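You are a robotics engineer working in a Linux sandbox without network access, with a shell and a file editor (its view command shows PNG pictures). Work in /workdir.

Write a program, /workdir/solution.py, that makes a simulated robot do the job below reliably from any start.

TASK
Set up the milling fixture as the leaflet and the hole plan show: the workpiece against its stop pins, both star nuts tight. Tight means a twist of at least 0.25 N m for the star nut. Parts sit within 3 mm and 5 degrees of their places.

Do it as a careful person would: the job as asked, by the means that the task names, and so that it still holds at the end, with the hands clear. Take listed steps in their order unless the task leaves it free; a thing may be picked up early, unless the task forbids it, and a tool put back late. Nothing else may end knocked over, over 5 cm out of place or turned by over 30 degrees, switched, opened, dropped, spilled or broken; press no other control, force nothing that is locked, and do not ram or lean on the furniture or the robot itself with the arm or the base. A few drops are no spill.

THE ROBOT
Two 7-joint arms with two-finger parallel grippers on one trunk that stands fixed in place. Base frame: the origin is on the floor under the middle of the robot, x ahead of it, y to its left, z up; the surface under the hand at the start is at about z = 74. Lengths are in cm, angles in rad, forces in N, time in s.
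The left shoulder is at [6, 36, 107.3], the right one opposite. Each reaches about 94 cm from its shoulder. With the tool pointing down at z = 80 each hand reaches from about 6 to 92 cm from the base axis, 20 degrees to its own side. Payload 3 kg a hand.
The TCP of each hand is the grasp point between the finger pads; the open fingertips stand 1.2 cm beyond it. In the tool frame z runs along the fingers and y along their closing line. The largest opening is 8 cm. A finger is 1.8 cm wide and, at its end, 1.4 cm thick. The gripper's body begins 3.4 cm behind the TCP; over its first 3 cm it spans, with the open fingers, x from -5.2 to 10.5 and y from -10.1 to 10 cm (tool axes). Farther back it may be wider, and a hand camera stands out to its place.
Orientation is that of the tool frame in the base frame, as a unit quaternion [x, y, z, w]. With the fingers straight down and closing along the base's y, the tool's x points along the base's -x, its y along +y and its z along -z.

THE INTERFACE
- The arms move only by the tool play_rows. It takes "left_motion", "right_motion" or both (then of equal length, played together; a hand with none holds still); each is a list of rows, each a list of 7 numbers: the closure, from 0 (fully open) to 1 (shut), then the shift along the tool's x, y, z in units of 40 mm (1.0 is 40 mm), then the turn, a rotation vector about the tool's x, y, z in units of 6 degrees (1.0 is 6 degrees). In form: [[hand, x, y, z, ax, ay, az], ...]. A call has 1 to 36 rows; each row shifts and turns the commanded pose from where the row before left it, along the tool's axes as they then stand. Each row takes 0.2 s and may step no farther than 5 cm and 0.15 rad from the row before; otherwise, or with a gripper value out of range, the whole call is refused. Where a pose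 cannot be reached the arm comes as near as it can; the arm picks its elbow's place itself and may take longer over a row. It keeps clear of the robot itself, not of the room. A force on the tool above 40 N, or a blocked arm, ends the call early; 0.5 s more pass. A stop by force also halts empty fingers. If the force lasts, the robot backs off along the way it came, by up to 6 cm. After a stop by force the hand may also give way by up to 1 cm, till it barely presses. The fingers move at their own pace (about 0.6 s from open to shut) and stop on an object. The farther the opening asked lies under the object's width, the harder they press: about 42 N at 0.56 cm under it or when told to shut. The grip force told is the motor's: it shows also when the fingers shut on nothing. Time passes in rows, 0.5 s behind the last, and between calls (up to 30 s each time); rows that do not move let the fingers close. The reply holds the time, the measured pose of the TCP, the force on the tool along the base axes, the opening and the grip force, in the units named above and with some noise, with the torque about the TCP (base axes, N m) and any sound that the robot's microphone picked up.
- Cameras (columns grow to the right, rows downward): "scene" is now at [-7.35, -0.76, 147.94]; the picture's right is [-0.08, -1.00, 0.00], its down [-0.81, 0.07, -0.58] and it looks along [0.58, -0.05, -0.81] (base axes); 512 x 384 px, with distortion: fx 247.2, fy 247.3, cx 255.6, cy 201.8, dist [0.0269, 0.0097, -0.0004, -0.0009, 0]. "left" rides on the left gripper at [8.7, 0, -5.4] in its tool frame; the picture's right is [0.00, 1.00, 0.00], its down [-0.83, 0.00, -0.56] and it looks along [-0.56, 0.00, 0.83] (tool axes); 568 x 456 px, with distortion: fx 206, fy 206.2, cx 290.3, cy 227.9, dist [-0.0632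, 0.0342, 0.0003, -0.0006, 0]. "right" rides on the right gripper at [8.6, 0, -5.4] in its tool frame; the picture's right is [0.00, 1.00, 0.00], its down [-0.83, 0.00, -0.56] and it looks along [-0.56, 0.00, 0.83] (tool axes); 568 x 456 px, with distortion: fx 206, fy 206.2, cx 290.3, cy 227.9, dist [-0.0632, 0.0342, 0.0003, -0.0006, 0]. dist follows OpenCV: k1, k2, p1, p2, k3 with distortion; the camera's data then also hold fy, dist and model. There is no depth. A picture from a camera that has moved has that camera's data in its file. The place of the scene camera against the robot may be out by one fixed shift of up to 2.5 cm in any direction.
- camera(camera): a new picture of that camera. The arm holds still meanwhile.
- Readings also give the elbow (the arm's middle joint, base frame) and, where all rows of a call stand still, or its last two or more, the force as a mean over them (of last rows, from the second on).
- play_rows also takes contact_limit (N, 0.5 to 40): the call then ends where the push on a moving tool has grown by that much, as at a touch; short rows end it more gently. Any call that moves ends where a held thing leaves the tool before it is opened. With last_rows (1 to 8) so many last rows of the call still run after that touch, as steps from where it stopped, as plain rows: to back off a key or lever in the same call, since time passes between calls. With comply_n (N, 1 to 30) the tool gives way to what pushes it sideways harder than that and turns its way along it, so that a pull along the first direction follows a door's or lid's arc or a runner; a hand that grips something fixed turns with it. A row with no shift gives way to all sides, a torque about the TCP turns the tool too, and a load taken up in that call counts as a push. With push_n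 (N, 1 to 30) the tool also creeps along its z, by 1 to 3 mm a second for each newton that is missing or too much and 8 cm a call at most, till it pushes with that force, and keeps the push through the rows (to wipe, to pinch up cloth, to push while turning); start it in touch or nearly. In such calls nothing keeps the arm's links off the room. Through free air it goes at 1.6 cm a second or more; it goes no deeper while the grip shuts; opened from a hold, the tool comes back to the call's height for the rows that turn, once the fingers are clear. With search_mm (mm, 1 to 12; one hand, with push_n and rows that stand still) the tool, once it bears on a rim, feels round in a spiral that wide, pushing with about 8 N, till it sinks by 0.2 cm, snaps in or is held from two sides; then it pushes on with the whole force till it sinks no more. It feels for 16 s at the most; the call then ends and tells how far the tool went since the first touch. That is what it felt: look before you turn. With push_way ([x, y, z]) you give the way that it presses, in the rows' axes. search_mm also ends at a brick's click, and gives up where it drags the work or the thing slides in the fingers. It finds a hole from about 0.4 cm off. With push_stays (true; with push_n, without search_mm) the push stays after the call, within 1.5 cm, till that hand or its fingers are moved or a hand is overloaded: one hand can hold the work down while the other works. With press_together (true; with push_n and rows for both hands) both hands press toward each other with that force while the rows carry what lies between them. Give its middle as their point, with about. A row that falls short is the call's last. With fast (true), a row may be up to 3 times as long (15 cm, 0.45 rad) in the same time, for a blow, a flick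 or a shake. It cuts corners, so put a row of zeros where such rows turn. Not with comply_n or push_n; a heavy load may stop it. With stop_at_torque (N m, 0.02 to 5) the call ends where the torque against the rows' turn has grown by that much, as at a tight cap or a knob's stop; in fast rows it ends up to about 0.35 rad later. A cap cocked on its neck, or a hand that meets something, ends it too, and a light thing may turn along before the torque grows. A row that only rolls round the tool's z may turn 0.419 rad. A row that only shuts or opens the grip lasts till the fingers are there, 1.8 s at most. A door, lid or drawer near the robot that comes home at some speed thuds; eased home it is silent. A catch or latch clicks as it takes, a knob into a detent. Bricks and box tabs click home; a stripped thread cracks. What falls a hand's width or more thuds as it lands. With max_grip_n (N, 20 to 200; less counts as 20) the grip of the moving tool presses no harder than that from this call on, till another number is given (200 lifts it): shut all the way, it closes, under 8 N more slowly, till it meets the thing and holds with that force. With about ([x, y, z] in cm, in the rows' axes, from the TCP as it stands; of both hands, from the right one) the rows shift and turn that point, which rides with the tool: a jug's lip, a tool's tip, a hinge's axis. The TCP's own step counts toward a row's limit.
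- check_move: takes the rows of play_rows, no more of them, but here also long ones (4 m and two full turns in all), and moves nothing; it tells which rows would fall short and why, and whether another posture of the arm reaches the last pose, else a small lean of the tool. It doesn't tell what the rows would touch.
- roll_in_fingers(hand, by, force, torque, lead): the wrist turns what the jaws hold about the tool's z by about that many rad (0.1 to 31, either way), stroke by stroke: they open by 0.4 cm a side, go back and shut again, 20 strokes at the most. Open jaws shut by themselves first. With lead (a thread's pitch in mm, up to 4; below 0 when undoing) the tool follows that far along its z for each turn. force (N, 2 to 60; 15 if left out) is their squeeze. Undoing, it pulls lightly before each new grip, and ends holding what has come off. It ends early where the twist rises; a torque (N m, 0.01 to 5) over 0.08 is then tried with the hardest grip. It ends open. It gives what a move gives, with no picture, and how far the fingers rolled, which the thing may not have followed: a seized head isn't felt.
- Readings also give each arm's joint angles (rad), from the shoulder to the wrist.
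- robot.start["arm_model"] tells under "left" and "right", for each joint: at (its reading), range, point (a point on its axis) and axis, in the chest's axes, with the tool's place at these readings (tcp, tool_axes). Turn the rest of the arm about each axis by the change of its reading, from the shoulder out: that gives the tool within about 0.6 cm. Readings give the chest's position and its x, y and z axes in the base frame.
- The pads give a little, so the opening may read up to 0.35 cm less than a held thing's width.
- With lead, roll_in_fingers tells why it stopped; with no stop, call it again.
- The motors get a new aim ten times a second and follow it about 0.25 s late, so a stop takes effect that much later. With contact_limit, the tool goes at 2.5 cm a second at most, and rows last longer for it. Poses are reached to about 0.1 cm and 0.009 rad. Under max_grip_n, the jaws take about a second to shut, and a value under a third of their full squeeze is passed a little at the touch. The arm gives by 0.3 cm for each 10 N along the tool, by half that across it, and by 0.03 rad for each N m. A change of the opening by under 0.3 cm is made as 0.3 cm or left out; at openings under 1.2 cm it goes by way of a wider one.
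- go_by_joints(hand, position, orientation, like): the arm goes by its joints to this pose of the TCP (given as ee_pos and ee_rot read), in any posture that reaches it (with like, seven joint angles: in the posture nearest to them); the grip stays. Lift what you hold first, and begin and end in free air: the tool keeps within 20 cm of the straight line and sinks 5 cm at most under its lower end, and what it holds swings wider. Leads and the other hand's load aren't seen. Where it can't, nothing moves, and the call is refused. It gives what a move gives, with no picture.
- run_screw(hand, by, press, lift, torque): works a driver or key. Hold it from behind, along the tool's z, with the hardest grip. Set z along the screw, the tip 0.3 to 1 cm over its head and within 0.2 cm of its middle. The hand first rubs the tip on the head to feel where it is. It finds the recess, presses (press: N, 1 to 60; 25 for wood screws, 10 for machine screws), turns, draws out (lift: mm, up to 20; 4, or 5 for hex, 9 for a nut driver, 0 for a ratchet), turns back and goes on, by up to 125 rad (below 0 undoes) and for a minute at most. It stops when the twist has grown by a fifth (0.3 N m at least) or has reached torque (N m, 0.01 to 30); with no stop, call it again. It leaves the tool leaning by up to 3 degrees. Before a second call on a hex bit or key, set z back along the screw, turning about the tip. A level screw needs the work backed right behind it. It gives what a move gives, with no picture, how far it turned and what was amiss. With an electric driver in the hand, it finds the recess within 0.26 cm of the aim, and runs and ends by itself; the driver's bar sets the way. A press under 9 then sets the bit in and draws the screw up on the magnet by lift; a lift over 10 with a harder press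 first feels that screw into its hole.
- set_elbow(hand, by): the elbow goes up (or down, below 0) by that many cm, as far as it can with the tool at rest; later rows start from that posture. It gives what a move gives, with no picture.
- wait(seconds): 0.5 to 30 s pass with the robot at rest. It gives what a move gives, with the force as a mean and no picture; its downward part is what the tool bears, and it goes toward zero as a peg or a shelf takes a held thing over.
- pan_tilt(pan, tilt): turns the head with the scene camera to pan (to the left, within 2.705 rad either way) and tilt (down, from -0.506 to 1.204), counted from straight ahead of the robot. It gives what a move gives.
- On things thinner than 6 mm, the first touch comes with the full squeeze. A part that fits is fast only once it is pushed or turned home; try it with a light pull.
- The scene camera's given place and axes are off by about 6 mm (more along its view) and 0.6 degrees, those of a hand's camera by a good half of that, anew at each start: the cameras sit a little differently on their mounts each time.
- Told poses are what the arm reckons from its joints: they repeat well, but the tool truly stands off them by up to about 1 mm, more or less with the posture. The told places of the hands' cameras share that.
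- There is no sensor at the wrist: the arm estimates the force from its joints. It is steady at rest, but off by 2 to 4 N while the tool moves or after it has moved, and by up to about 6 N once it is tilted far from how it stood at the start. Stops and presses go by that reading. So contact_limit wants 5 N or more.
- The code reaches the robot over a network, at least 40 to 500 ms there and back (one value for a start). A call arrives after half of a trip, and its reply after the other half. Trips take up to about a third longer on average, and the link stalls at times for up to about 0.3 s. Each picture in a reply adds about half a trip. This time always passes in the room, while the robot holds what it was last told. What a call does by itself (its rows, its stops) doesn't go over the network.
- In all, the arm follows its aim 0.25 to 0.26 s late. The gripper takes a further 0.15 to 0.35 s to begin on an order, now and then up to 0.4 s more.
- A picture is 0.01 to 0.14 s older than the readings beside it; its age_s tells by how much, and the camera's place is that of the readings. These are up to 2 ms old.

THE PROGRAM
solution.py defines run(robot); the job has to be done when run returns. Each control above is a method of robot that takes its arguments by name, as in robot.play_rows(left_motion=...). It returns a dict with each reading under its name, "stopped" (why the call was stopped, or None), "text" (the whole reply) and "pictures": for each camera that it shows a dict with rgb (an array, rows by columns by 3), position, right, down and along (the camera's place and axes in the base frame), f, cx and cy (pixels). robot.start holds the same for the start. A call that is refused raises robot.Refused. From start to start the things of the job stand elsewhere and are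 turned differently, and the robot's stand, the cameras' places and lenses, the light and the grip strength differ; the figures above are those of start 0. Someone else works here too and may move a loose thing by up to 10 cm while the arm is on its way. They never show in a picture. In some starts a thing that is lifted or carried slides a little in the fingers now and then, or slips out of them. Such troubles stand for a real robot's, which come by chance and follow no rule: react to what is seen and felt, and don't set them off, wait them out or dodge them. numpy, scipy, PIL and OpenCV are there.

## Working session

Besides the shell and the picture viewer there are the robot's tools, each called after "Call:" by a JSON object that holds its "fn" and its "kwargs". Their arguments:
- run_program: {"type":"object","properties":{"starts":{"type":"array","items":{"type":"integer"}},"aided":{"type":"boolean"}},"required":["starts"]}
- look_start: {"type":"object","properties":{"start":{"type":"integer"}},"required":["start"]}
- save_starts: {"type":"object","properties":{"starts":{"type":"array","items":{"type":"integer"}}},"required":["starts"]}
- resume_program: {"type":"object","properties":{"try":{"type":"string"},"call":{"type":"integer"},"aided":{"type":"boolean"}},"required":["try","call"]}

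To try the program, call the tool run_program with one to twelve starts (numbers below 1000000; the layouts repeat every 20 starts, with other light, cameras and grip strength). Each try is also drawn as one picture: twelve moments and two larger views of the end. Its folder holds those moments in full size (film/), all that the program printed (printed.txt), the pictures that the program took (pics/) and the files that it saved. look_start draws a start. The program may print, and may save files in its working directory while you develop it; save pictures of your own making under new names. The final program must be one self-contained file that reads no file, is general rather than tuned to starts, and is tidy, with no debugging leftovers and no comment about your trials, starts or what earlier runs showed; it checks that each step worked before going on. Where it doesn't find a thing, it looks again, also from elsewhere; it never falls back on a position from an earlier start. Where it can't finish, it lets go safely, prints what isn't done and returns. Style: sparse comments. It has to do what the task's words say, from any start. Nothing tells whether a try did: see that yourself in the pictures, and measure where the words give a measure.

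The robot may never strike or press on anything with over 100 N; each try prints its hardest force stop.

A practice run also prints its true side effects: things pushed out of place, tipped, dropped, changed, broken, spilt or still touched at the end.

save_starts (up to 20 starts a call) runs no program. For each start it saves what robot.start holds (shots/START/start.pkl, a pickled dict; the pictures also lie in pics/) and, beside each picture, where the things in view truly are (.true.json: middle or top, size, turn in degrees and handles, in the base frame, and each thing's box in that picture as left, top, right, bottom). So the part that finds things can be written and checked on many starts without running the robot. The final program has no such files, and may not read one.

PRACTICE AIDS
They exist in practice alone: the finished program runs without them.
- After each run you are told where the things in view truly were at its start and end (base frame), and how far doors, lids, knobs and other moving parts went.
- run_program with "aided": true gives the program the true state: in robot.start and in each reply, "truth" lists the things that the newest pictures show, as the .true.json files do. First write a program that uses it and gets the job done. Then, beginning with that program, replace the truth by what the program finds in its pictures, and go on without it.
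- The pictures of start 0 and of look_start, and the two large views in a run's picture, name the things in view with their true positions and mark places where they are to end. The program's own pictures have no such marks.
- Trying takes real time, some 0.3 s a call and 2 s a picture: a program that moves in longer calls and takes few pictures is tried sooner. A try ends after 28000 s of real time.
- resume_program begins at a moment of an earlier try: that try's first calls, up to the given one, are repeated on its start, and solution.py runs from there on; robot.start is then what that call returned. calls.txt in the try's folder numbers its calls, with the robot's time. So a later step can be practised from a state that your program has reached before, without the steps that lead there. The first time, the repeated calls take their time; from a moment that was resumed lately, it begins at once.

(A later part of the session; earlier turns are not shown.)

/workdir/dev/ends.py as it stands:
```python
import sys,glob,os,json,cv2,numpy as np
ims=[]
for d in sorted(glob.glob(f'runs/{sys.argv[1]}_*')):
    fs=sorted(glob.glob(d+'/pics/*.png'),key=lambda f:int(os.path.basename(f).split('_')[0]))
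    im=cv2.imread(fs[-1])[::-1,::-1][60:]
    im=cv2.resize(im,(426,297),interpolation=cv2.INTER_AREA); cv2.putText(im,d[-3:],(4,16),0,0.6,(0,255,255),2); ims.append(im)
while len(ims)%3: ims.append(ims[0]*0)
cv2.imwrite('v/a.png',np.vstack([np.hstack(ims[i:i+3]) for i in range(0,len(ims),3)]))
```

Call:
{"fn": "run_program", "kwargs": {"starts": [240,241,242,243,244,245,246,247,248,249,250,251]}}

```text
start 240: the program ran to its end; ended at 1108 s after 495 calls; force stops 0; side effects: none; picture: runs/033_start240/film.png
truly, at the start (base frame, cm): rest pad middle [53.0, 47.6, 75.3], turned 109.0 degrees; rest pad middle [40.3, 33.2, 75.3], turned 42.0 degrees; rest pad middle [32.6, 8.0, 75.3], turned 59.0 degrees; stop pin middle [40.3, 37.5, 75.9], turned 131.0 degrees; stop pin middle [38.5, 21.7, 75.9], turned -106.0 degrees; stop pin middle [58.7, 35.9, 75.9], turned 123.0 degrees; heel post middle [38.1, 44.0, 76.3], turned -127.0 degrees; heel post middle [60.2, 20.9, 76.3], turned -61.0 degrees; datum ball middle [59.2, 50.4, 76.5], turned 28.0 degrees; tool setter middle [33.0, -1.9, 76.7], turned 83.0 degrees; aluminium workpiece middle [36.4, -39.8, 75.7], turned 33.0 degrees; strap clamp middle [35.0, -17.5, 74.6], turned -109.0 degrees; thick washer middle [41.2, -25.0, 74.4], turned 141.0 degrees; strap clamp middle [50.1, -56.9, 74.6], turned 147.0 degrees; thick washer middle [58.1, -24.4, 74.4], turned -171.0 degrees; star nut middle [53.2, -19.2, 75.1], turned -93.0 degrees
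truly, at the end (base frame, cm): rest pad middle [47.5, 0.0, 76.0], turned 101.0 degrees; rest pad middle [50.5, -6.0, 76.0], turned 116.0 degrees; stop pin middle [53.5, -6.0, 76.6], turned 173.0 degrees; stop pin middle [53.5, 6.0, 76.6], turned -119.0 degrees; stop pin middle [47.5, 9.0, 76.6], turned 97.0 degrees; heel post middle [50.5, -12.0, 77.0], turned -127.0 degrees; heel post middle [50.5, 12.0, 77.0], turned -151.0 degrees; datum ball middle [56.5, 12.0, 77.2], turned 43.0 degrees; tool setter middle [44.5, -9.0, 77.4], turned -81.0 degrees; aluminium workpiece middle [49.7, 0.0, 79.1], turned 90.0 degrees; strap clamp middle [50.6, -9.2, 79.8], turned -90.0 degrees; thick washer middle [50.5, -9.1, 80.8], turned 139.0 degrees; strap clamp middle [50.5, 9.4, 79.8], turned 89.0 degrees; star nut middle [50.5, -9.0, 82.3], turned -61.0 degrees; star nut middle [50.5, 9.0, 82.3], turned -163.0 degrees; pin stand middle [48.5, 32.0, 75.0], turned -90.0 degrees
the rest pad is not where it was; trying again
the rest pad slipped out; trying again

start 241: the program ran to its end; ended at 1051 s after 495 calls; force stops 0; side effects: none; picture: runs/033_start241/film.png
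truly, at the start (base frame, cm): rest pad middle [30.8, 24.7, 75.3], turned -5.0 degrees; rest pad middle [30.4, -7.7, 75.3], turned 69.0 degrees; rest pad middle [32.4, 17.2, 75.3], turned 108.0 degrees; stop pin middle [40.7, 36.4, 75.9], turned -9.0 degrees; stop pin middle [37.6, 15.1, 76.4], turned 54.0 degrees; stop pin middle [46.3, 17.0, 76.4], turned -90.0 degrees; heel post middle [50.1, 34.4, 76.3], turned -121.0 degrees; heel post middle [35.2, 10.5, 76.3], turned 98.0 degrees; datum ball middle [25.8, -0.8, 76.5], turned -174.0 degrees; tool setter middle [52.2, 15.0, 76.7], turned -152.0 degrees; aluminium workpiece middle [35.3, -38.0, 75.7], turned -179.0 degrees; strap clamp middle [27.1, -22.6, 74.6], turned 27.0 degrees; thick washer middle [51.6, -38.3, 74.4], turned 69.0 degrees; strap clamp middle [33.3, -58.4, 74.6], turned -81.0 degrees; thick washer middle [29.5, -47.3, 74.4], turned 104.0 degrees; star nut middle [37.8, -45.9, 75.1], turned -8.0 degrees
truly, at the end (base frame, cm): rest pad middle [45.5, -9.0, 76.0], turned -66.0 degrees; rest pad middle [42.5, -15.0, 76.0], turned 24.0 degrees; stop pin middle [48.5, -9.0, 76.6], turned 22.0 degrees; stop pin middle [42.5, -6.0, 76.6], turned -45.0 degrees; heel post middle [45.5, -3.0, 77.0], turned -77.0 degrees; heel post middle [45.5, -27.0, 77.0], turned -170.0 degrees; datum ball middle [51.5, -3.0, 77.2], turned 36.0 degrees; tool setter middle [39.5, -24.0, 77.4], turned -62.0 degrees; aluminium workpiece middle [44.6, -15.0, 79.1], turned 90.0 degrees; strap clamp middle [45.4, -24.3, 79.8], turned -90.0 degrees; thick washer middle [45.5, -5.9, 80.8], turned 70.0 degrees; strap clamp middle [45.5, -5.7, 79.8], turned 88.0 degrees; thick washer middle [45.6, -23.9, 80.8], turned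 105.0 degrees; star nut middle [45.5, -24.0, 82.3], turned 29.0 degrees; star nut middle [45.5, -6.0, 82.3], turned 121.0 degrees
the stop pin is not where it was; trying again
the heel post slipped out; trying again

start 242: the program ran to its end; ended at 1059 s after 495 calls; force stops 0; side effects: none; picture: runs/033_start242/film.png
truly, at the start (base frame, cm): rest pad middle [61.8, 20.7, 75.3], turned -34.0 degrees; rest pad middle [36.3, 30.8, 75.3], turned 14.0 degrees; rest pad middle [36.2, -3.6, 75.3], turned 134.0 degrees; stop pin middle [43.3, 33.4, 75.9], turned -165.0 degrees; stop pin middle [37.2, 22.3, 75.9], turned -68.0 degrees; stop pin middle [70.0, 31.5, 75.9], turned -106.0 degrees; heel post middle [43.9, 23.1, 76.3], turned -83.0 degrees; heel post middle [44.3, 44.4, 76.3], turned -15.0 degrees; datum ball middle [68.8, 13.6, 76.5], turned -68.0 degrees; tool setter middle [41.2, 5.2, 76.7], turned 180.0 degrees; aluminium workpiece middle [42.6, -30.6, 75.7], turned 72.0 degrees; strap clamp middle [54.6, -29.7, 74.6], turned 73.0 degrees; thick washer middle [62.0, -19.9, 74.4], turned -99.0 degrees; strap clamp middle [66.3, -43.4, 74.6], turned -50.0 degrees; thick washer middle [39.0, -18.3, 74.4], turned -110.0 degrees; star nut middle [68.2, -29.9, 75.1], turned -124.0 degrees
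truly, at the end (base frame, cm): rest pad middle [55.5, -6.0, 76.0], turned 72.0 degrees; rest pad middle [52.4, 0.0, 76.0], turned -136.0 degrees; stop pin middle [58.5, 6.0, 76.6], turned 178.0 degrees; stop pin middle [58.5, -6.0, 76.7], turned -40.0 degrees; stop pin middle [52.4, 9.0, 76.6], turned -104.0 degrees; heel post middle [55.5, -12.0, 77.0], turned -83.0 degrees; datum ball middle [61.4, 12.0, 77.2], turned 142.0 degrees; tool setter middle [49.5, -9.0, 77.4], turned -135.0 degrees; aluminium workpiece middle [54.6, 0.1, 79.1], turned 90.0 degrees; strap clamp middle [55.4, 9.3, 79.8], turned 90.0 degrees; thick washer middle [55.4, 9.0, 80.8], turned -101.0 degrees; strap clamp middle [55.6, -9.3, 79.8], turned -89.0 degrees; thick washer middle [55.4, -9.0, 80.8], turned -107.0 degrees; star nut middle [55.5, -9.0, 82.3], turned -92.0 degrees; star nut middle [55.5, 9.0, 82.3], turned -169.0 degrees
the rest pad is not where it was; trying again
the plate's holes are not seen in their places; trying again

start 243: the program ran to its end; ended at 1009 s after 459 calls; force stops 1, the hardest at 40 N; side effects: none; picture: runs/033_start243/film.png
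truly, at the start (base frame, cm): rest pad middle [64.4, 34.4, 75.3], turned 13.0 degrees; rest pad middle [37.3, 15.8, 75.3], turned 56.0 degrees; rest pad middle [38.6, 29.5, 75.3], turned 147.0 degrees; stop pin middle [61.7, 40.1, 75.9], turned 27.0 degrees; stop pin middle [50.7, 27.2, 76.4], turned -90.0 degrees; stop pin middle [67.7, 20.3, 75.9], turned 24.0 degrees; heel post middle [37.2, 42.4, 76.3], turned -15.0 degrees; heel post middle [37.0, 10.9, 76.3], turned 110.0 degrees; datum ball middle [45.0, 35.1, 76.5], turned -92.0 degrees; tool setter middle [63.5, 21.1, 75.3], turned -90.0 degrees; aluminium workpiece middle [44.9, -27.6, 75.7], turned 122.0 degrees; strap clamp middle [66.9, -23.8, 74.6], turned -87.0 degrees; thick washer middle [41.2, 5.2, 74.4], turned 143.0 degrees; strap clamp middle [58.4, -40.2, 74.6], turned -69.0 degrees; thick washer middle [51.9, -40.4, 74.4], turned -68.0 degrees; star nut middle [55.8, -23.7, 75.1], turned -144.0 degrees
truly, at the end (base frame, cm): rest pad middle [52.5, 0.0, 76.0], turned 12.0 degrees; rest pad middle [55.5, -5.9, 76.0], turned 41.0 degrees; stop pin middle [52.5, 9.1, 76.7], turned 27.0 degrees; stop pin middle [58.5, 6.0, 76.6], turned -104.0 degrees; stop pin middle [58.5, -6.0, 76.7], turned 56.0 degrees; heel post middle [55.5, -11.9, 77.0], turned -90.0 degrees; datum ball middle [61.5, 12.1, 77.2], turned -77.0 degrees; tool setter middle [49.5, -9.0, 77.4], turned 179.0 degrees; aluminium workpiece middle [54.7, 0.1, 79.1], turned -90.0 degrees; strap clamp middle [55.6, -9.3, 79.8], turned -90.0 degrees; thick washer middle [55.5, -8.9, 80.8], turned 143.0 degrees; strap clamp middle [55.4, 9.4, 79.8], turned 90.0 degrees; star nut middle [55.5, 9.0, 82.3], turned -126.0 degrees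; star nut middle [55.5, -9.0, 82.3], turned 177.0 degrees

start 244: the program ran to its end; ended at 916 s after 424 calls; force stops 0; side effects: none; picture: runs/033_start244/film.png
truly, at the start (base frame, cm): rest pad middle [28.7, 20.4, 75.3], turned -177.0 degrees; rest pad middle [56.0, 33.3, 75.3], turned -147.0 degrees; rest pad middle [33.9, 45.6, 75.3], turned 114.0 degrees; stop pin middle [26.7, 30.5, 75.9], turned 151.0 degrees; stop pin middle [40.7, 22.2, 76.4], turned -90.0 degrees; stop pin middle [55.1, 28.3, 75.9], turned -38.0 degrees; heel post middle [45.0, 43.1, 76.3], turned 101.0 degrees; heel post middle [53.1, 17.7, 76.3], turned -6.0 degrees; datum ball middle [31.7, 13.3, 76.5], turned -170.0 degrees; tool setter middle [30.8, 4.5, 76.7], turned 159.0 degrees; aluminium workpiece middle [33.1, -37.4, 75.7], turned -87.0 degrees; strap clamp middle [32.5, -21.8, 74.6], turned -77.0 degrees; thick washer middle [54.9, -47.3, 74.4], turned 73.0 degrees; strap clamp middle [44.2, -34.5, 74.6], turned 92.0 degrees; thick washer middle [25.8, -23.9, 74.4], turned 94.0 degrees; star nut middle [55.2, -30.5, 75.1], turned 74.0 degrees
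truly, at the end (base frame, cm): rest pad middle [45.5, -11.0, 76.0], turned -87.0 degrees; rest pad middle [42.5, -5.0, 76.0], turned -147.0 degrees; stop pin middle [48.5, -11.0, 76.7], turned 169.0 degrees; stop pin middle [42.5, 4.0, 76.6], turned -63.0 degrees; heel post middle [45.5, -17.0, 77.0], turned -6.0 degrees; datum ball middle [51.5, 7.0, 77.2], turned 159.0 degrees; tool setter middle [39.4, -14.0, 77.4], turned -51.0 degrees; aluminium workpiece middle [44.7, -4.9, 79.1], turned -90.0 degrees; strap clamp middle [45.4, -14.3, 79.8], turned -90.0 degrees; thick washer middle [45.5, 4.0, 80.8], turned 73.0 degrees; strap clamp middle [45.4, 4.2, 79.8], turned 90.0 degrees; thick washer middle [45.4, -14.0, 80.8], turned 94.0 degrees; star nut middle [45.5, 4.0, 82.3], turned 103.0 degrees; star nut middle [45.5, -14.0, 82.3], turned 84.0 degrees

start 245: the program ran to its end; ended at 1109 s after 487 calls; force stops 0; side effects: none; picture: runs/033_start245/film.png
truly, at the start (base frame, cm): rest pad middle [36.7, 18.2, 75.3], turned -174.0 degrees; rest pad middle [34.2, 9.1, 75.3], turned 107.0 degrees; rest pad middle [59.0, 33.8, 75.3], turned 70.0 degrees; stop pin middle [46.0, 35.6, 76.4], turned -90.0 degrees; stop pin middle [32.7, 17.8, 75.9], turned -101.0 degrees; stop pin middle [67.6, 28.6, 75.9], turned -146.0 degrees; heel post middle [32.8, 1.4, 76.3], turned 177.0 degrees; heel post middle [61.0, 42.3, 76.3], turned 82.0 degrees; datum ball middle [66.4, 18.3, 76.5], turned 169.0 degrees; tool setter middle [40.5, 31.3, 76.7], turned -2.0 degrees; aluminium workpiece middle [36.1, -40.9, 75.7], turned 102.0 degrees; strap clamp middle [35.2, -24.4, 74.6], turned 58.0 degrees; thick washer middle [60.5,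 -33.8, 74.4], turned 60.0 degrees; strap clamp middle [46.1, -25.2, 74.6], turned 88.0 degrees; thick washer middle [36.0, -7.4, 74.4], turned -14.0 degrees; star nut middle [54.1, -24.5, 75.1], turned 165.0 degrees
truly, at the end (base frame, cm): rest pad middle [50.5, -6.1, 76.0], turned -114.0 degrees; rest pad middle [47.4, 0.0, 76.0], turned 70.0 degrees; stop pin middle [53.5, 6.0, 76.6], turned -105.0 degrees; stop pin middle [47.4, 9.0, 76.7], turned 81.0 degrees; stop pin middle [53.5, -6.1, 76.7], turned -117.0 degrees; heel post middle [50.4, 12.0, 77.0], turned 177.0 degrees; heel post middle [50.5, -12.1, 77.0], turned 7.0 degrees; datum ball middle [56.5, 11.9, 77.2], turned -11.0 degrees; tool setter middle [44.4, -9.0, 77.4], turned -153.0 degrees; aluminium workpiece middle [49.6, 0.0, 79.1], turned 90.0 degrees; strap clamp middle [50.5, -9.3, 79.8], turned -90.0 degrees; thick washer middle [50.4, 8.9, 80.8], turned 60.0 degrees; strap clamp middle [50.5, 9.3, 79.8], turned 90.0 degrees; thick washer middle [50.5, -9.0, 80.8], turned -16.0 degrees; star nut middle [50.4, 9.0, 82.3], turned 131.0 degrees; star nut middle [50.5, -9.0, 82.3], turned 59.0 degrees
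the plate's holes are not seen in their places; trying again
the star nut is not where it was; trying again

start 246: the program ran to its end; ended at 1046 s after 447 calls; force stops 0; side effects: none; picture: runs/033_start246/film.png
truly, at the start (base frame, cm): rest pad middle [73.1, 32.9, 75.3], turned 51.0 degrees; rest pad middle [75.4, 37.5, 75.3], turned 108.0 degrees; rest pad middle [70.6, 9.2, 75.3], turned 162.0 degrees; stop pin middle [53.1, 36.1, 75.9], turned -151.0 degrees; stop pin middle [55.1, 16.4, 75.9], turned -37.0 degrees; stop pin middle [66.3, 22.0, 76.4], turned -90.0 degrees; heel post middle [49.4, -4.1, 76.3], turned 175.0 degrees; heel post middle [49.8, 25.5, 76.3], turned -27.0 degrees; datum ball middle [47.8, 7.1, 76.5], turned -146.0 degrees; tool setter middle [48.1, 35.3, 76.7], turned 20.0 degrees; aluminium workpiece middle [51.8, -50.2, 75.7], turned 144.0 degrees; strap clamp middle [50.8, -27.3, 74.6], turned 61.0 degrees; thick washer middle [56.4, -38.1, 74.4], turned -72.0 degrees; strap clamp middle [67.2, -30.7, 74.6], turned -36.0 degrees; thick washer middle [70.3, -55.0, 74.4], turned 153.0 degrees; star nut middle [67.1, -38.5, 75.1], turned 1.0 degrees
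truly, at the end (base frame, cm): rest pad middle [62.5, -10.0, 76.0], turned 140.0 degrees; rest pad middle [65.5, -16.0, 76.0], turned 87.0 degrees; stop pin middle [68.5, -16.0, 76.7], turned -63.0 degrees; stop pin middle [62.5, -0.9, 76.7], turned 38.0 degrees; stop pin middle [68.5, -3.9, 76.6], turned -104.0 degrees; heel post middle [65.5, 2.0, 77.0], turned 160.0 degrees; heel post middle [65.5, -22.0, 77.0], turned -27.0 degrees; datum ball middle [71.5, 2.0, 77.2], turned 5.0 degrees; tool setter middle [59.5, -19.0, 77.4], turned 80.0 degrees; aluminium workpiece middle [64.7, -9.9, 79.1], turned -90.0 degrees; strap clamp middle [65.4, -0.6, 79.8], turned 90.0 degrees; thick washer middle [65.5, -18.9, 80.8], turned -73.0 degrees; strap clamp middle [65.5, -19.2, 79.8], turned -90.0 degrees; thick washer middle [65.4, -1.0, 80.8], turned 153.0 degrees; star nut middle [65.5, -19.0, 82.3], turned 23.0 degrees; star nut middle [65.5, -1.0, 82.3], turned 24.0 degrees
the stop pin is not seen in its place; trying again

start 247: the program ran to its end; ended at 1038 s after 486 calls; force stops 0; side effects: none; picture: runs/033_start247/film.png
truly, at the start (base frame, cm): rest pad middle [45.2, 23.5, 75.3], turned 8.0 degrees; rest pad middle [40.3, 5.9, 75.3], turned -11.0 degrees; rest pad middle [40.2, -3.3, 75.3], turned 15.0 degrees; stop pin middle [39.4, 25.2, 75.9], turned 123.0 degrees; stop pin middle [45.0, 13.4, 75.9], turned 174.0 degrees; stop pin middle [64.2, 10.3, 75.9], turned -105.0 degrees; heel post middle [66.4, 23.9, 76.3], turned 98.0 degrees; heel post middle [40.4, -10.8, 76.3], turned 72.0 degrees; datum ball middle [47.2, 35.1, 76.5], turned -103.0 degrees; tool setter middle [40.3, 36.4, 76.7], turned 84.0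 degrees; aluminium workpiece middle [44.1, -48.7, 75.7], turned 91.0 degrees; strap clamp middle [67.7, -25.5, 74.6], turned -91.0 degrees; thick washer middle [41.9, -36.3, 74.4], turned -52.0 degrees; strap clamp middle [53.8, -37.3, 74.6], turned 118.0 degrees; thick washer middle [70.1, -55.8, 74.4], turned -31.0 degrees; star nut middle [55.5, -52.4, 75.1], turned 161.0 degrees
truly, at the end (base frame, cm): rest pad middle [55.5, -21.0, 76.0], turned 106.0 degrees; rest pad middle [52.5, -15.0, 76.0], turned 15.0 degrees; stop pin middle [58.5, -21.0, 76.6], turned 121.0 degrees; stop pin middle [52.5, -5.9, 76.6], turned 9.0 degrees; stop pin middle [58.5, -9.0, 76.6], turned -118.0 degrees; heel post middle [55.5, -27.0, 77.0], turned 143.0 degrees; heel post middle [55.5, -3.0, 77.0], turned 42.0 degrees; datum ball middle [61.5, -3.0, 77.2], turned -148.0 degrees; tool setter middle [49.5, -24.0, 77.4], turned -66.0 degrees; aluminium workpiece middle [54.7, -14.9, 79.1], turned 90.0 degrees; strap clamp middle [55.6, -24.2, 79.8], turned -90.0 degrees; thick washer middle [55.5, -23.9, 80.8], turned -52.0 degrees; strap clamp middle [55.5, -5.7, 79.8], turned 89.0 degrees; thick washer middle [55.5, -5.9, 80.8], turned -17.0 degrees; star nut middle [55.5, -6.0, 82.3], turned -165.0 degrees; star nut middle [55.5, -24.0, 82.3], turned 43.0 degrees
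the rest pad is not where it was; trying again

start 248: the program ran to its end; ended at 1381 s after 625 calls; force stops 0; side effects: none; picture: runs/033_start248/film.png
truly, at the start (base frame, cm): rest pad middle [52.7, 39.9, 75.3], turned -24.0 degrees; rest pad middle [62.7, 15.8, 75.3], turned -64.0 degrees; rest pad middle [30.2, 15.3, 75.3], turned -11.0 degrees; stop pin middle [27.8, 37.4, 75.9], turned 170.0 degrees; stop pin middle [28.2, 22.3, 75.9], turned 174.0 degrees; stop pin middle [52.7, 32.7, 75.0], turned 90.0 degrees; heel post middle [28.0, 27.6, 76.3], turned 59.0 degrees; heel post middle [55.9, 24.5, 76.3], turned -177.0 degrees; datum ball middle [56.6, 30.4, 76.5], turned -88.0 degrees; tool setter middle [57.3, 35.9, 76.7], turned 139.0 degrees; aluminium workpiece middle [30.7, -32.5, 75.7], turned -119.0 degrees; strap clamp middle [43.8, -20.4, 74.6], turned -139.0 degrees; thick washer middle [31.7, -20.5, 74.4], turned 14.0 degrees; strap clamp middle [45.9, -55.0, 74.6], turned -106.0 degrees; thick washer middle [27.3, -4.9, 74.4], turned 138.0 degrees; star nut middle [57.8, -36.8, 75.1], turned 96.0 degrees
truly, at the end (base frame, cm): rest pad middle [45.5, -6.0, 76.0], turned 56.0 degrees; stop pin middle [48.5, 6.1, 76.6], turned 153.0 degrees; stop pin middle [42.5, 9.1, 76.7], turned 53.0 degrees; stop pin middle [48.5, -6.0, 76.7], turned -27.0 degrees; heel post middle [45.5, -11.9, 77.0], turned 13.0 degrees; datum ball middle [51.5, 12.1, 77.2], turned 47.0 degrees; tool setter middle [39.5, -9.0, 77.4], turned -12.0 degrees; aluminium workpiece middle [44.7, 0.1, 79.1], turned -90.0 degrees; strap clamp middle [45.4, -9.2, 79.8], turned -90.0 degrees; thick washer middle [45.5, -9.0, 80.8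], turned 14.0 degrees; strap clamp middle [45.4, 9.3, 79.8], turned 90.0 degrees; star nut middle [45.5, 9.0, 82.3], turned 113.0 degrees; star nut middle [45.5, -9.0, 82.3], turned 57.0 degrees; pin stand middle [43.5, 32.0, 75.0], turned -90.0 degrees
the rest pad is not where it was; trying again
the rest pad is not where it was; trying again
the stop pin is not seen in its place; trying again
the stop pin is not seen in its place; trying again
the stop pin did not go home; trying again
the datum ball is not where it was; trying again

start 249: the program ran to its end; ended at 956 s after 465 calls; force stops 0; side effects: none; picture: runs/033_start249/film.png
truly, at the start (base frame, cm): rest pad middle [44.7, 37.3, 75.3], turned 177.0 degrees; rest pad middle [67.7, 16.8, 75.3], turned -76.0 degrees; rest pad middle [65.9, 42.7, 75.3], turned -146.0 degrees; stop pin middle [40.0, 26.8, 75.9], turned 90.0 degrees; stop pin middle [53.0, 16.8, 76.4], turned -95.0 degrees; stop pin middle [58.9, 21.1, 76.4], turned -95.0 degrees; heel post middle [50.2, 21.7, 76.6], turned 160.0 degrees; heel post middle [45.4, 25.9, 76.3], turned -126.0 degrees; datum ball middle [66.1, 22.1, 76.5], turned 27.0 degrees; tool setter middle [37.5, 8.7, 76.7], turned 162.0 degrees; aluminium workpiece middle [41.4, -49.2, 75.7], turned 111.0 degrees; strap clamp middle [40.0, -28.8, 74.6], turned 50.0 degrees; thick washer middle [50.2, -29.0, 74.4], turned -86.0 degrees; strap clamp middle [54.8, -51.2, 74.6], turned 104.0 degrees; thick washer middle [50.0, -35.3, 74.4], turned 6.0 degrees; star nut middle [67.6, -43.0, 75.1], turned -157.0 degrees
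truly, at the end (base frame, cm): rest pad middle [52.5, -10.0, 76.0], turned 177.0 degrees; rest pad middle [55.5, -16.0, 76.0], turned -17.0 degrees; stop pin middle [58.5, -16.0, 76.6], turned 135.0 degrees; stop pin middle [58.5, -4.0, 76.7], turned -99.0 degrees; stop pin middle [52.5, -1.0, 76.6], turned -124.0 degrees; heel post middle [55.5, -22.0, 77.0], turned -102.0 degrees; heel post middle [55.5, 2.0, 77.0], turned -140.0 degrees; datum ball middle [61.5, 2.0, 77.2], turned -168.0 degrees; tool setter middle [49.5, -19.0, 77.4], turned -108.0 degrees; aluminium workpiece middle [54.7, -9.9, 79.1], turned -90.0 degrees; strap clamp middle [55.6, -19.2, 79.8], turned -90.0 degrees; thick washer middle [55.5, -19.0, 80.8], turned -86.0 degrees; strap clamp middle [55.5, -0.7, 79.8], turned 90.0 degrees; thick washer middle [55.4, -1.0, 80.8], turned 51.0 degrees; star nut middle [55.5, -1.0, 82.3], turned -135.0 degrees; star nut middle [55.5, -19.0, 82.3], turned 25.0 degrees
the heel post is not where it was; trying again
the strap clamp slipped out; trying again

start 250: the program ran to its end; ended at 1300 s after 544 calls; force stops 0; side effects: none; picture: runs/033_start250/film.png
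truly, at the start (base frame, cm): rest pad middle [28.7, 14.8, 75.3], turned 105.0 degrees; rest pad middle [27.2, -4.4, 75.3], turned 173.0 degrees; rest pad middle [27.4, 9.3, 75.3], turned 146.0 degrees; stop pin middle [52.8, 31.4, 75.9], turned 143.0 degrees; stop pin middle [40.7, 12.2, 76.4], turned -90.0 degrees; stop pin middle [54.1, 13.4, 75.9], turned -66.0 degrees; heel post middle [51.8, 22.2, 76.3], turned -86.0 degrees; heel post middle [28.0, 1.2, 76.3], turned 177.0 degrees; datum ball middle [52.1, 9.2, 76.5], turned -169.0 degrees; tool setter middle [32.7, -6.5, 76.7], turned -180.0 degrees; aluminium workpiece middle [35.6, -48.1, 75.7], turned 98.0 degrees; strap clamp middle [52.1, -43.1, 74.6], turned -148.0 degrees; thick washer middle [29.1, -13.8, 74.4], turned 47.0 degrees; strap clamp middle [29.2, -23.3, 74.6], turned -134.0 degrees; thick washer middle [37.4, -34.0, 74.4], turned 5.0 degrees; star nut middle [54.9, -57.1, 75.1], turned -113.0 degrees
truly, at the end (base frame, cm): rest pad middle [42.5, -15.0, 76.0], turned 105.0 degrees; rest pad middle [45.5, -21.0, 76.0], turned 173.0 degrees; rest pad middle [45.5, -9.0, 76.0], turned 41.0 degrees; stop pin middle [48.5, -9.0, 76.6], turned 127.0 degrees; stop pin middle [48.5, -21.0, 76.7], turned 122.0 degrees; stop pin middle [42.5, -6.0, 76.6], turned -127.0 degrees; heel post middle [45.5, -26.9, 77.0], turned -86.0 degrees; heel post middle [45.5, -3.0, 77.0], turned 176.0 degrees; datum ball middle [51.5, -3.0, 77.2], turned 175.0 degrees; tool setter middle [39.5, -24.0, 77.4], turned 30.0 degrees; aluminium workpiece middle [44.7, -14.9, 79.1], turned 90.0 degrees; strap clamp middle [45.4, -24.2, 79.8], turned -90.0 degrees; thick washer middle [45.5, -6.0, 80.8], turned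 47.0 degrees; strap clamp middle [45.5, -5.7, 79.8], turned 90.0 degrees; thick washer middle [45.5, -24.0, 80.8], turned 5.0 degrees; star nut middle [45.5, -24.0, 82.3], turned 156.0 degrees
the stop pin slipped out; trying again
the stop pin did not go home; trying again

start 251: the program ran to its end; ended at 948 s after 432 calls; force stops 0; side effects: none; picture: runs/033_start251/film.png
truly, at the start (base frame, cm): rest pad middle [58.7, 3.6, 75.3], turned 149.0 degrees; rest pad middle [31.0, 1.6, 75.3], turned 12.0 degrees; rest pad middle [58.2, 9.9, 75.3], turned 167.0 degrees; stop pin middle [36.3, 9.4, 75.9], turned -92.0 degrees; stop pin middle [45.7, 12.2, 76.4], turned -90.0 degrees; stop pin middle [51.3, 17.0, 76.4], turned -90.0 degrees; heel post middle [55.9, 19.1, 76.3], turned 129.0 degrees; heel post middle [30.7, -3.8, 76.3], turned -6.0 degrees; datum ball middle [37.9, 5.1, 76.5], turned 47.0 degrees; tool setter middle [35.5, 26.3, 76.7], turned 33.0 degrees; aluminium workpiece middle [40.8, -40.9, 75.7], turned 104.0 degrees; strap clamp middle [61.0, -39.5, 74.6], turned -78.0 degrees; thick washer middle [48.9, -33.5, 74.4], turned -111.0 degrees; strap clamp middle [35.2, -57.5, 74.6], turned 36.0 degrees; thick washer middle [33.9, -28.3, 74.4], turned 164.0 degrees; star nut middle [50.9, -43.3, 75.1], turned 120.0 degrees
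truly, at the end (base frame, cm): rest pad middle [50.5, -20.9, 76.0], turned -150.0 degrees; rest pad middle [47.5, -15.0, 76.0], turned 11.0 degrees; rest pad middle [50.5, -8.9, 76.0], turned 107.0 degrees; stop pin middle [47.5, -5.9, 76.6], turned 173.0 degrees; heel post middle [50.5, -27.0, 77.0], turned 174.0 degrees; heel post middle [50.5, -3.0, 77.0], turned -6.0 degrees; datum ball middle [56.5, -3.0, 77.2], turned -133.0 degrees; tool setter middle [44.5, -23.9, 77.4], turned -133.0 degrees; aluminium workpiece middle [49.7, -14.9, 79.1], turned 90.0 degrees; strap clamp middle [50.5, -24.3, 79.8], turned -89.0 degrees; thick washer middle [50.4, -23.9, 80.8], turned -109.0 degrees; strap clamp middle [50.6, -5.7, 79.8], turned 90.0 degrees; thick washer middle [50.5, -5.9, 80.8], turned 164.0 degrees; star nut middle [50.5, -6.0, 82.3], turned 148.0 degrees; star nut middle [50.5, -24.0, 82.3], turned 122.0 degrees
```

```bash
cd /workdir && python3 dev/ends.py 033 && for d in runs/033_*; do echo -n "$(basename $d) rolls $(grep -c roll_in $d/calls.txt) stopped:$(grep -c Stopped $d/printed.txt); "; done
```

```text
033_start240 rolls 6 stopped:0; 033_start241 rolls 6 stopped:0; 033_start242 rolls 6 stopped:0; 033_start243 rolls 6 stopped:0; 033_start244 rolls 6 stopped:0; 033_start245 rolls 6 stopped:0; 033_start246 rolls 6 stopped:0; 033_start247 rolls 6 stopped:0; 033_start248 rolls 6 stopped:0; 033_start249 rolls 6 stopped:0; 033_start250 rolls 6 stopped:0; 033_start251 rolls 6 stopped:0; 
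```

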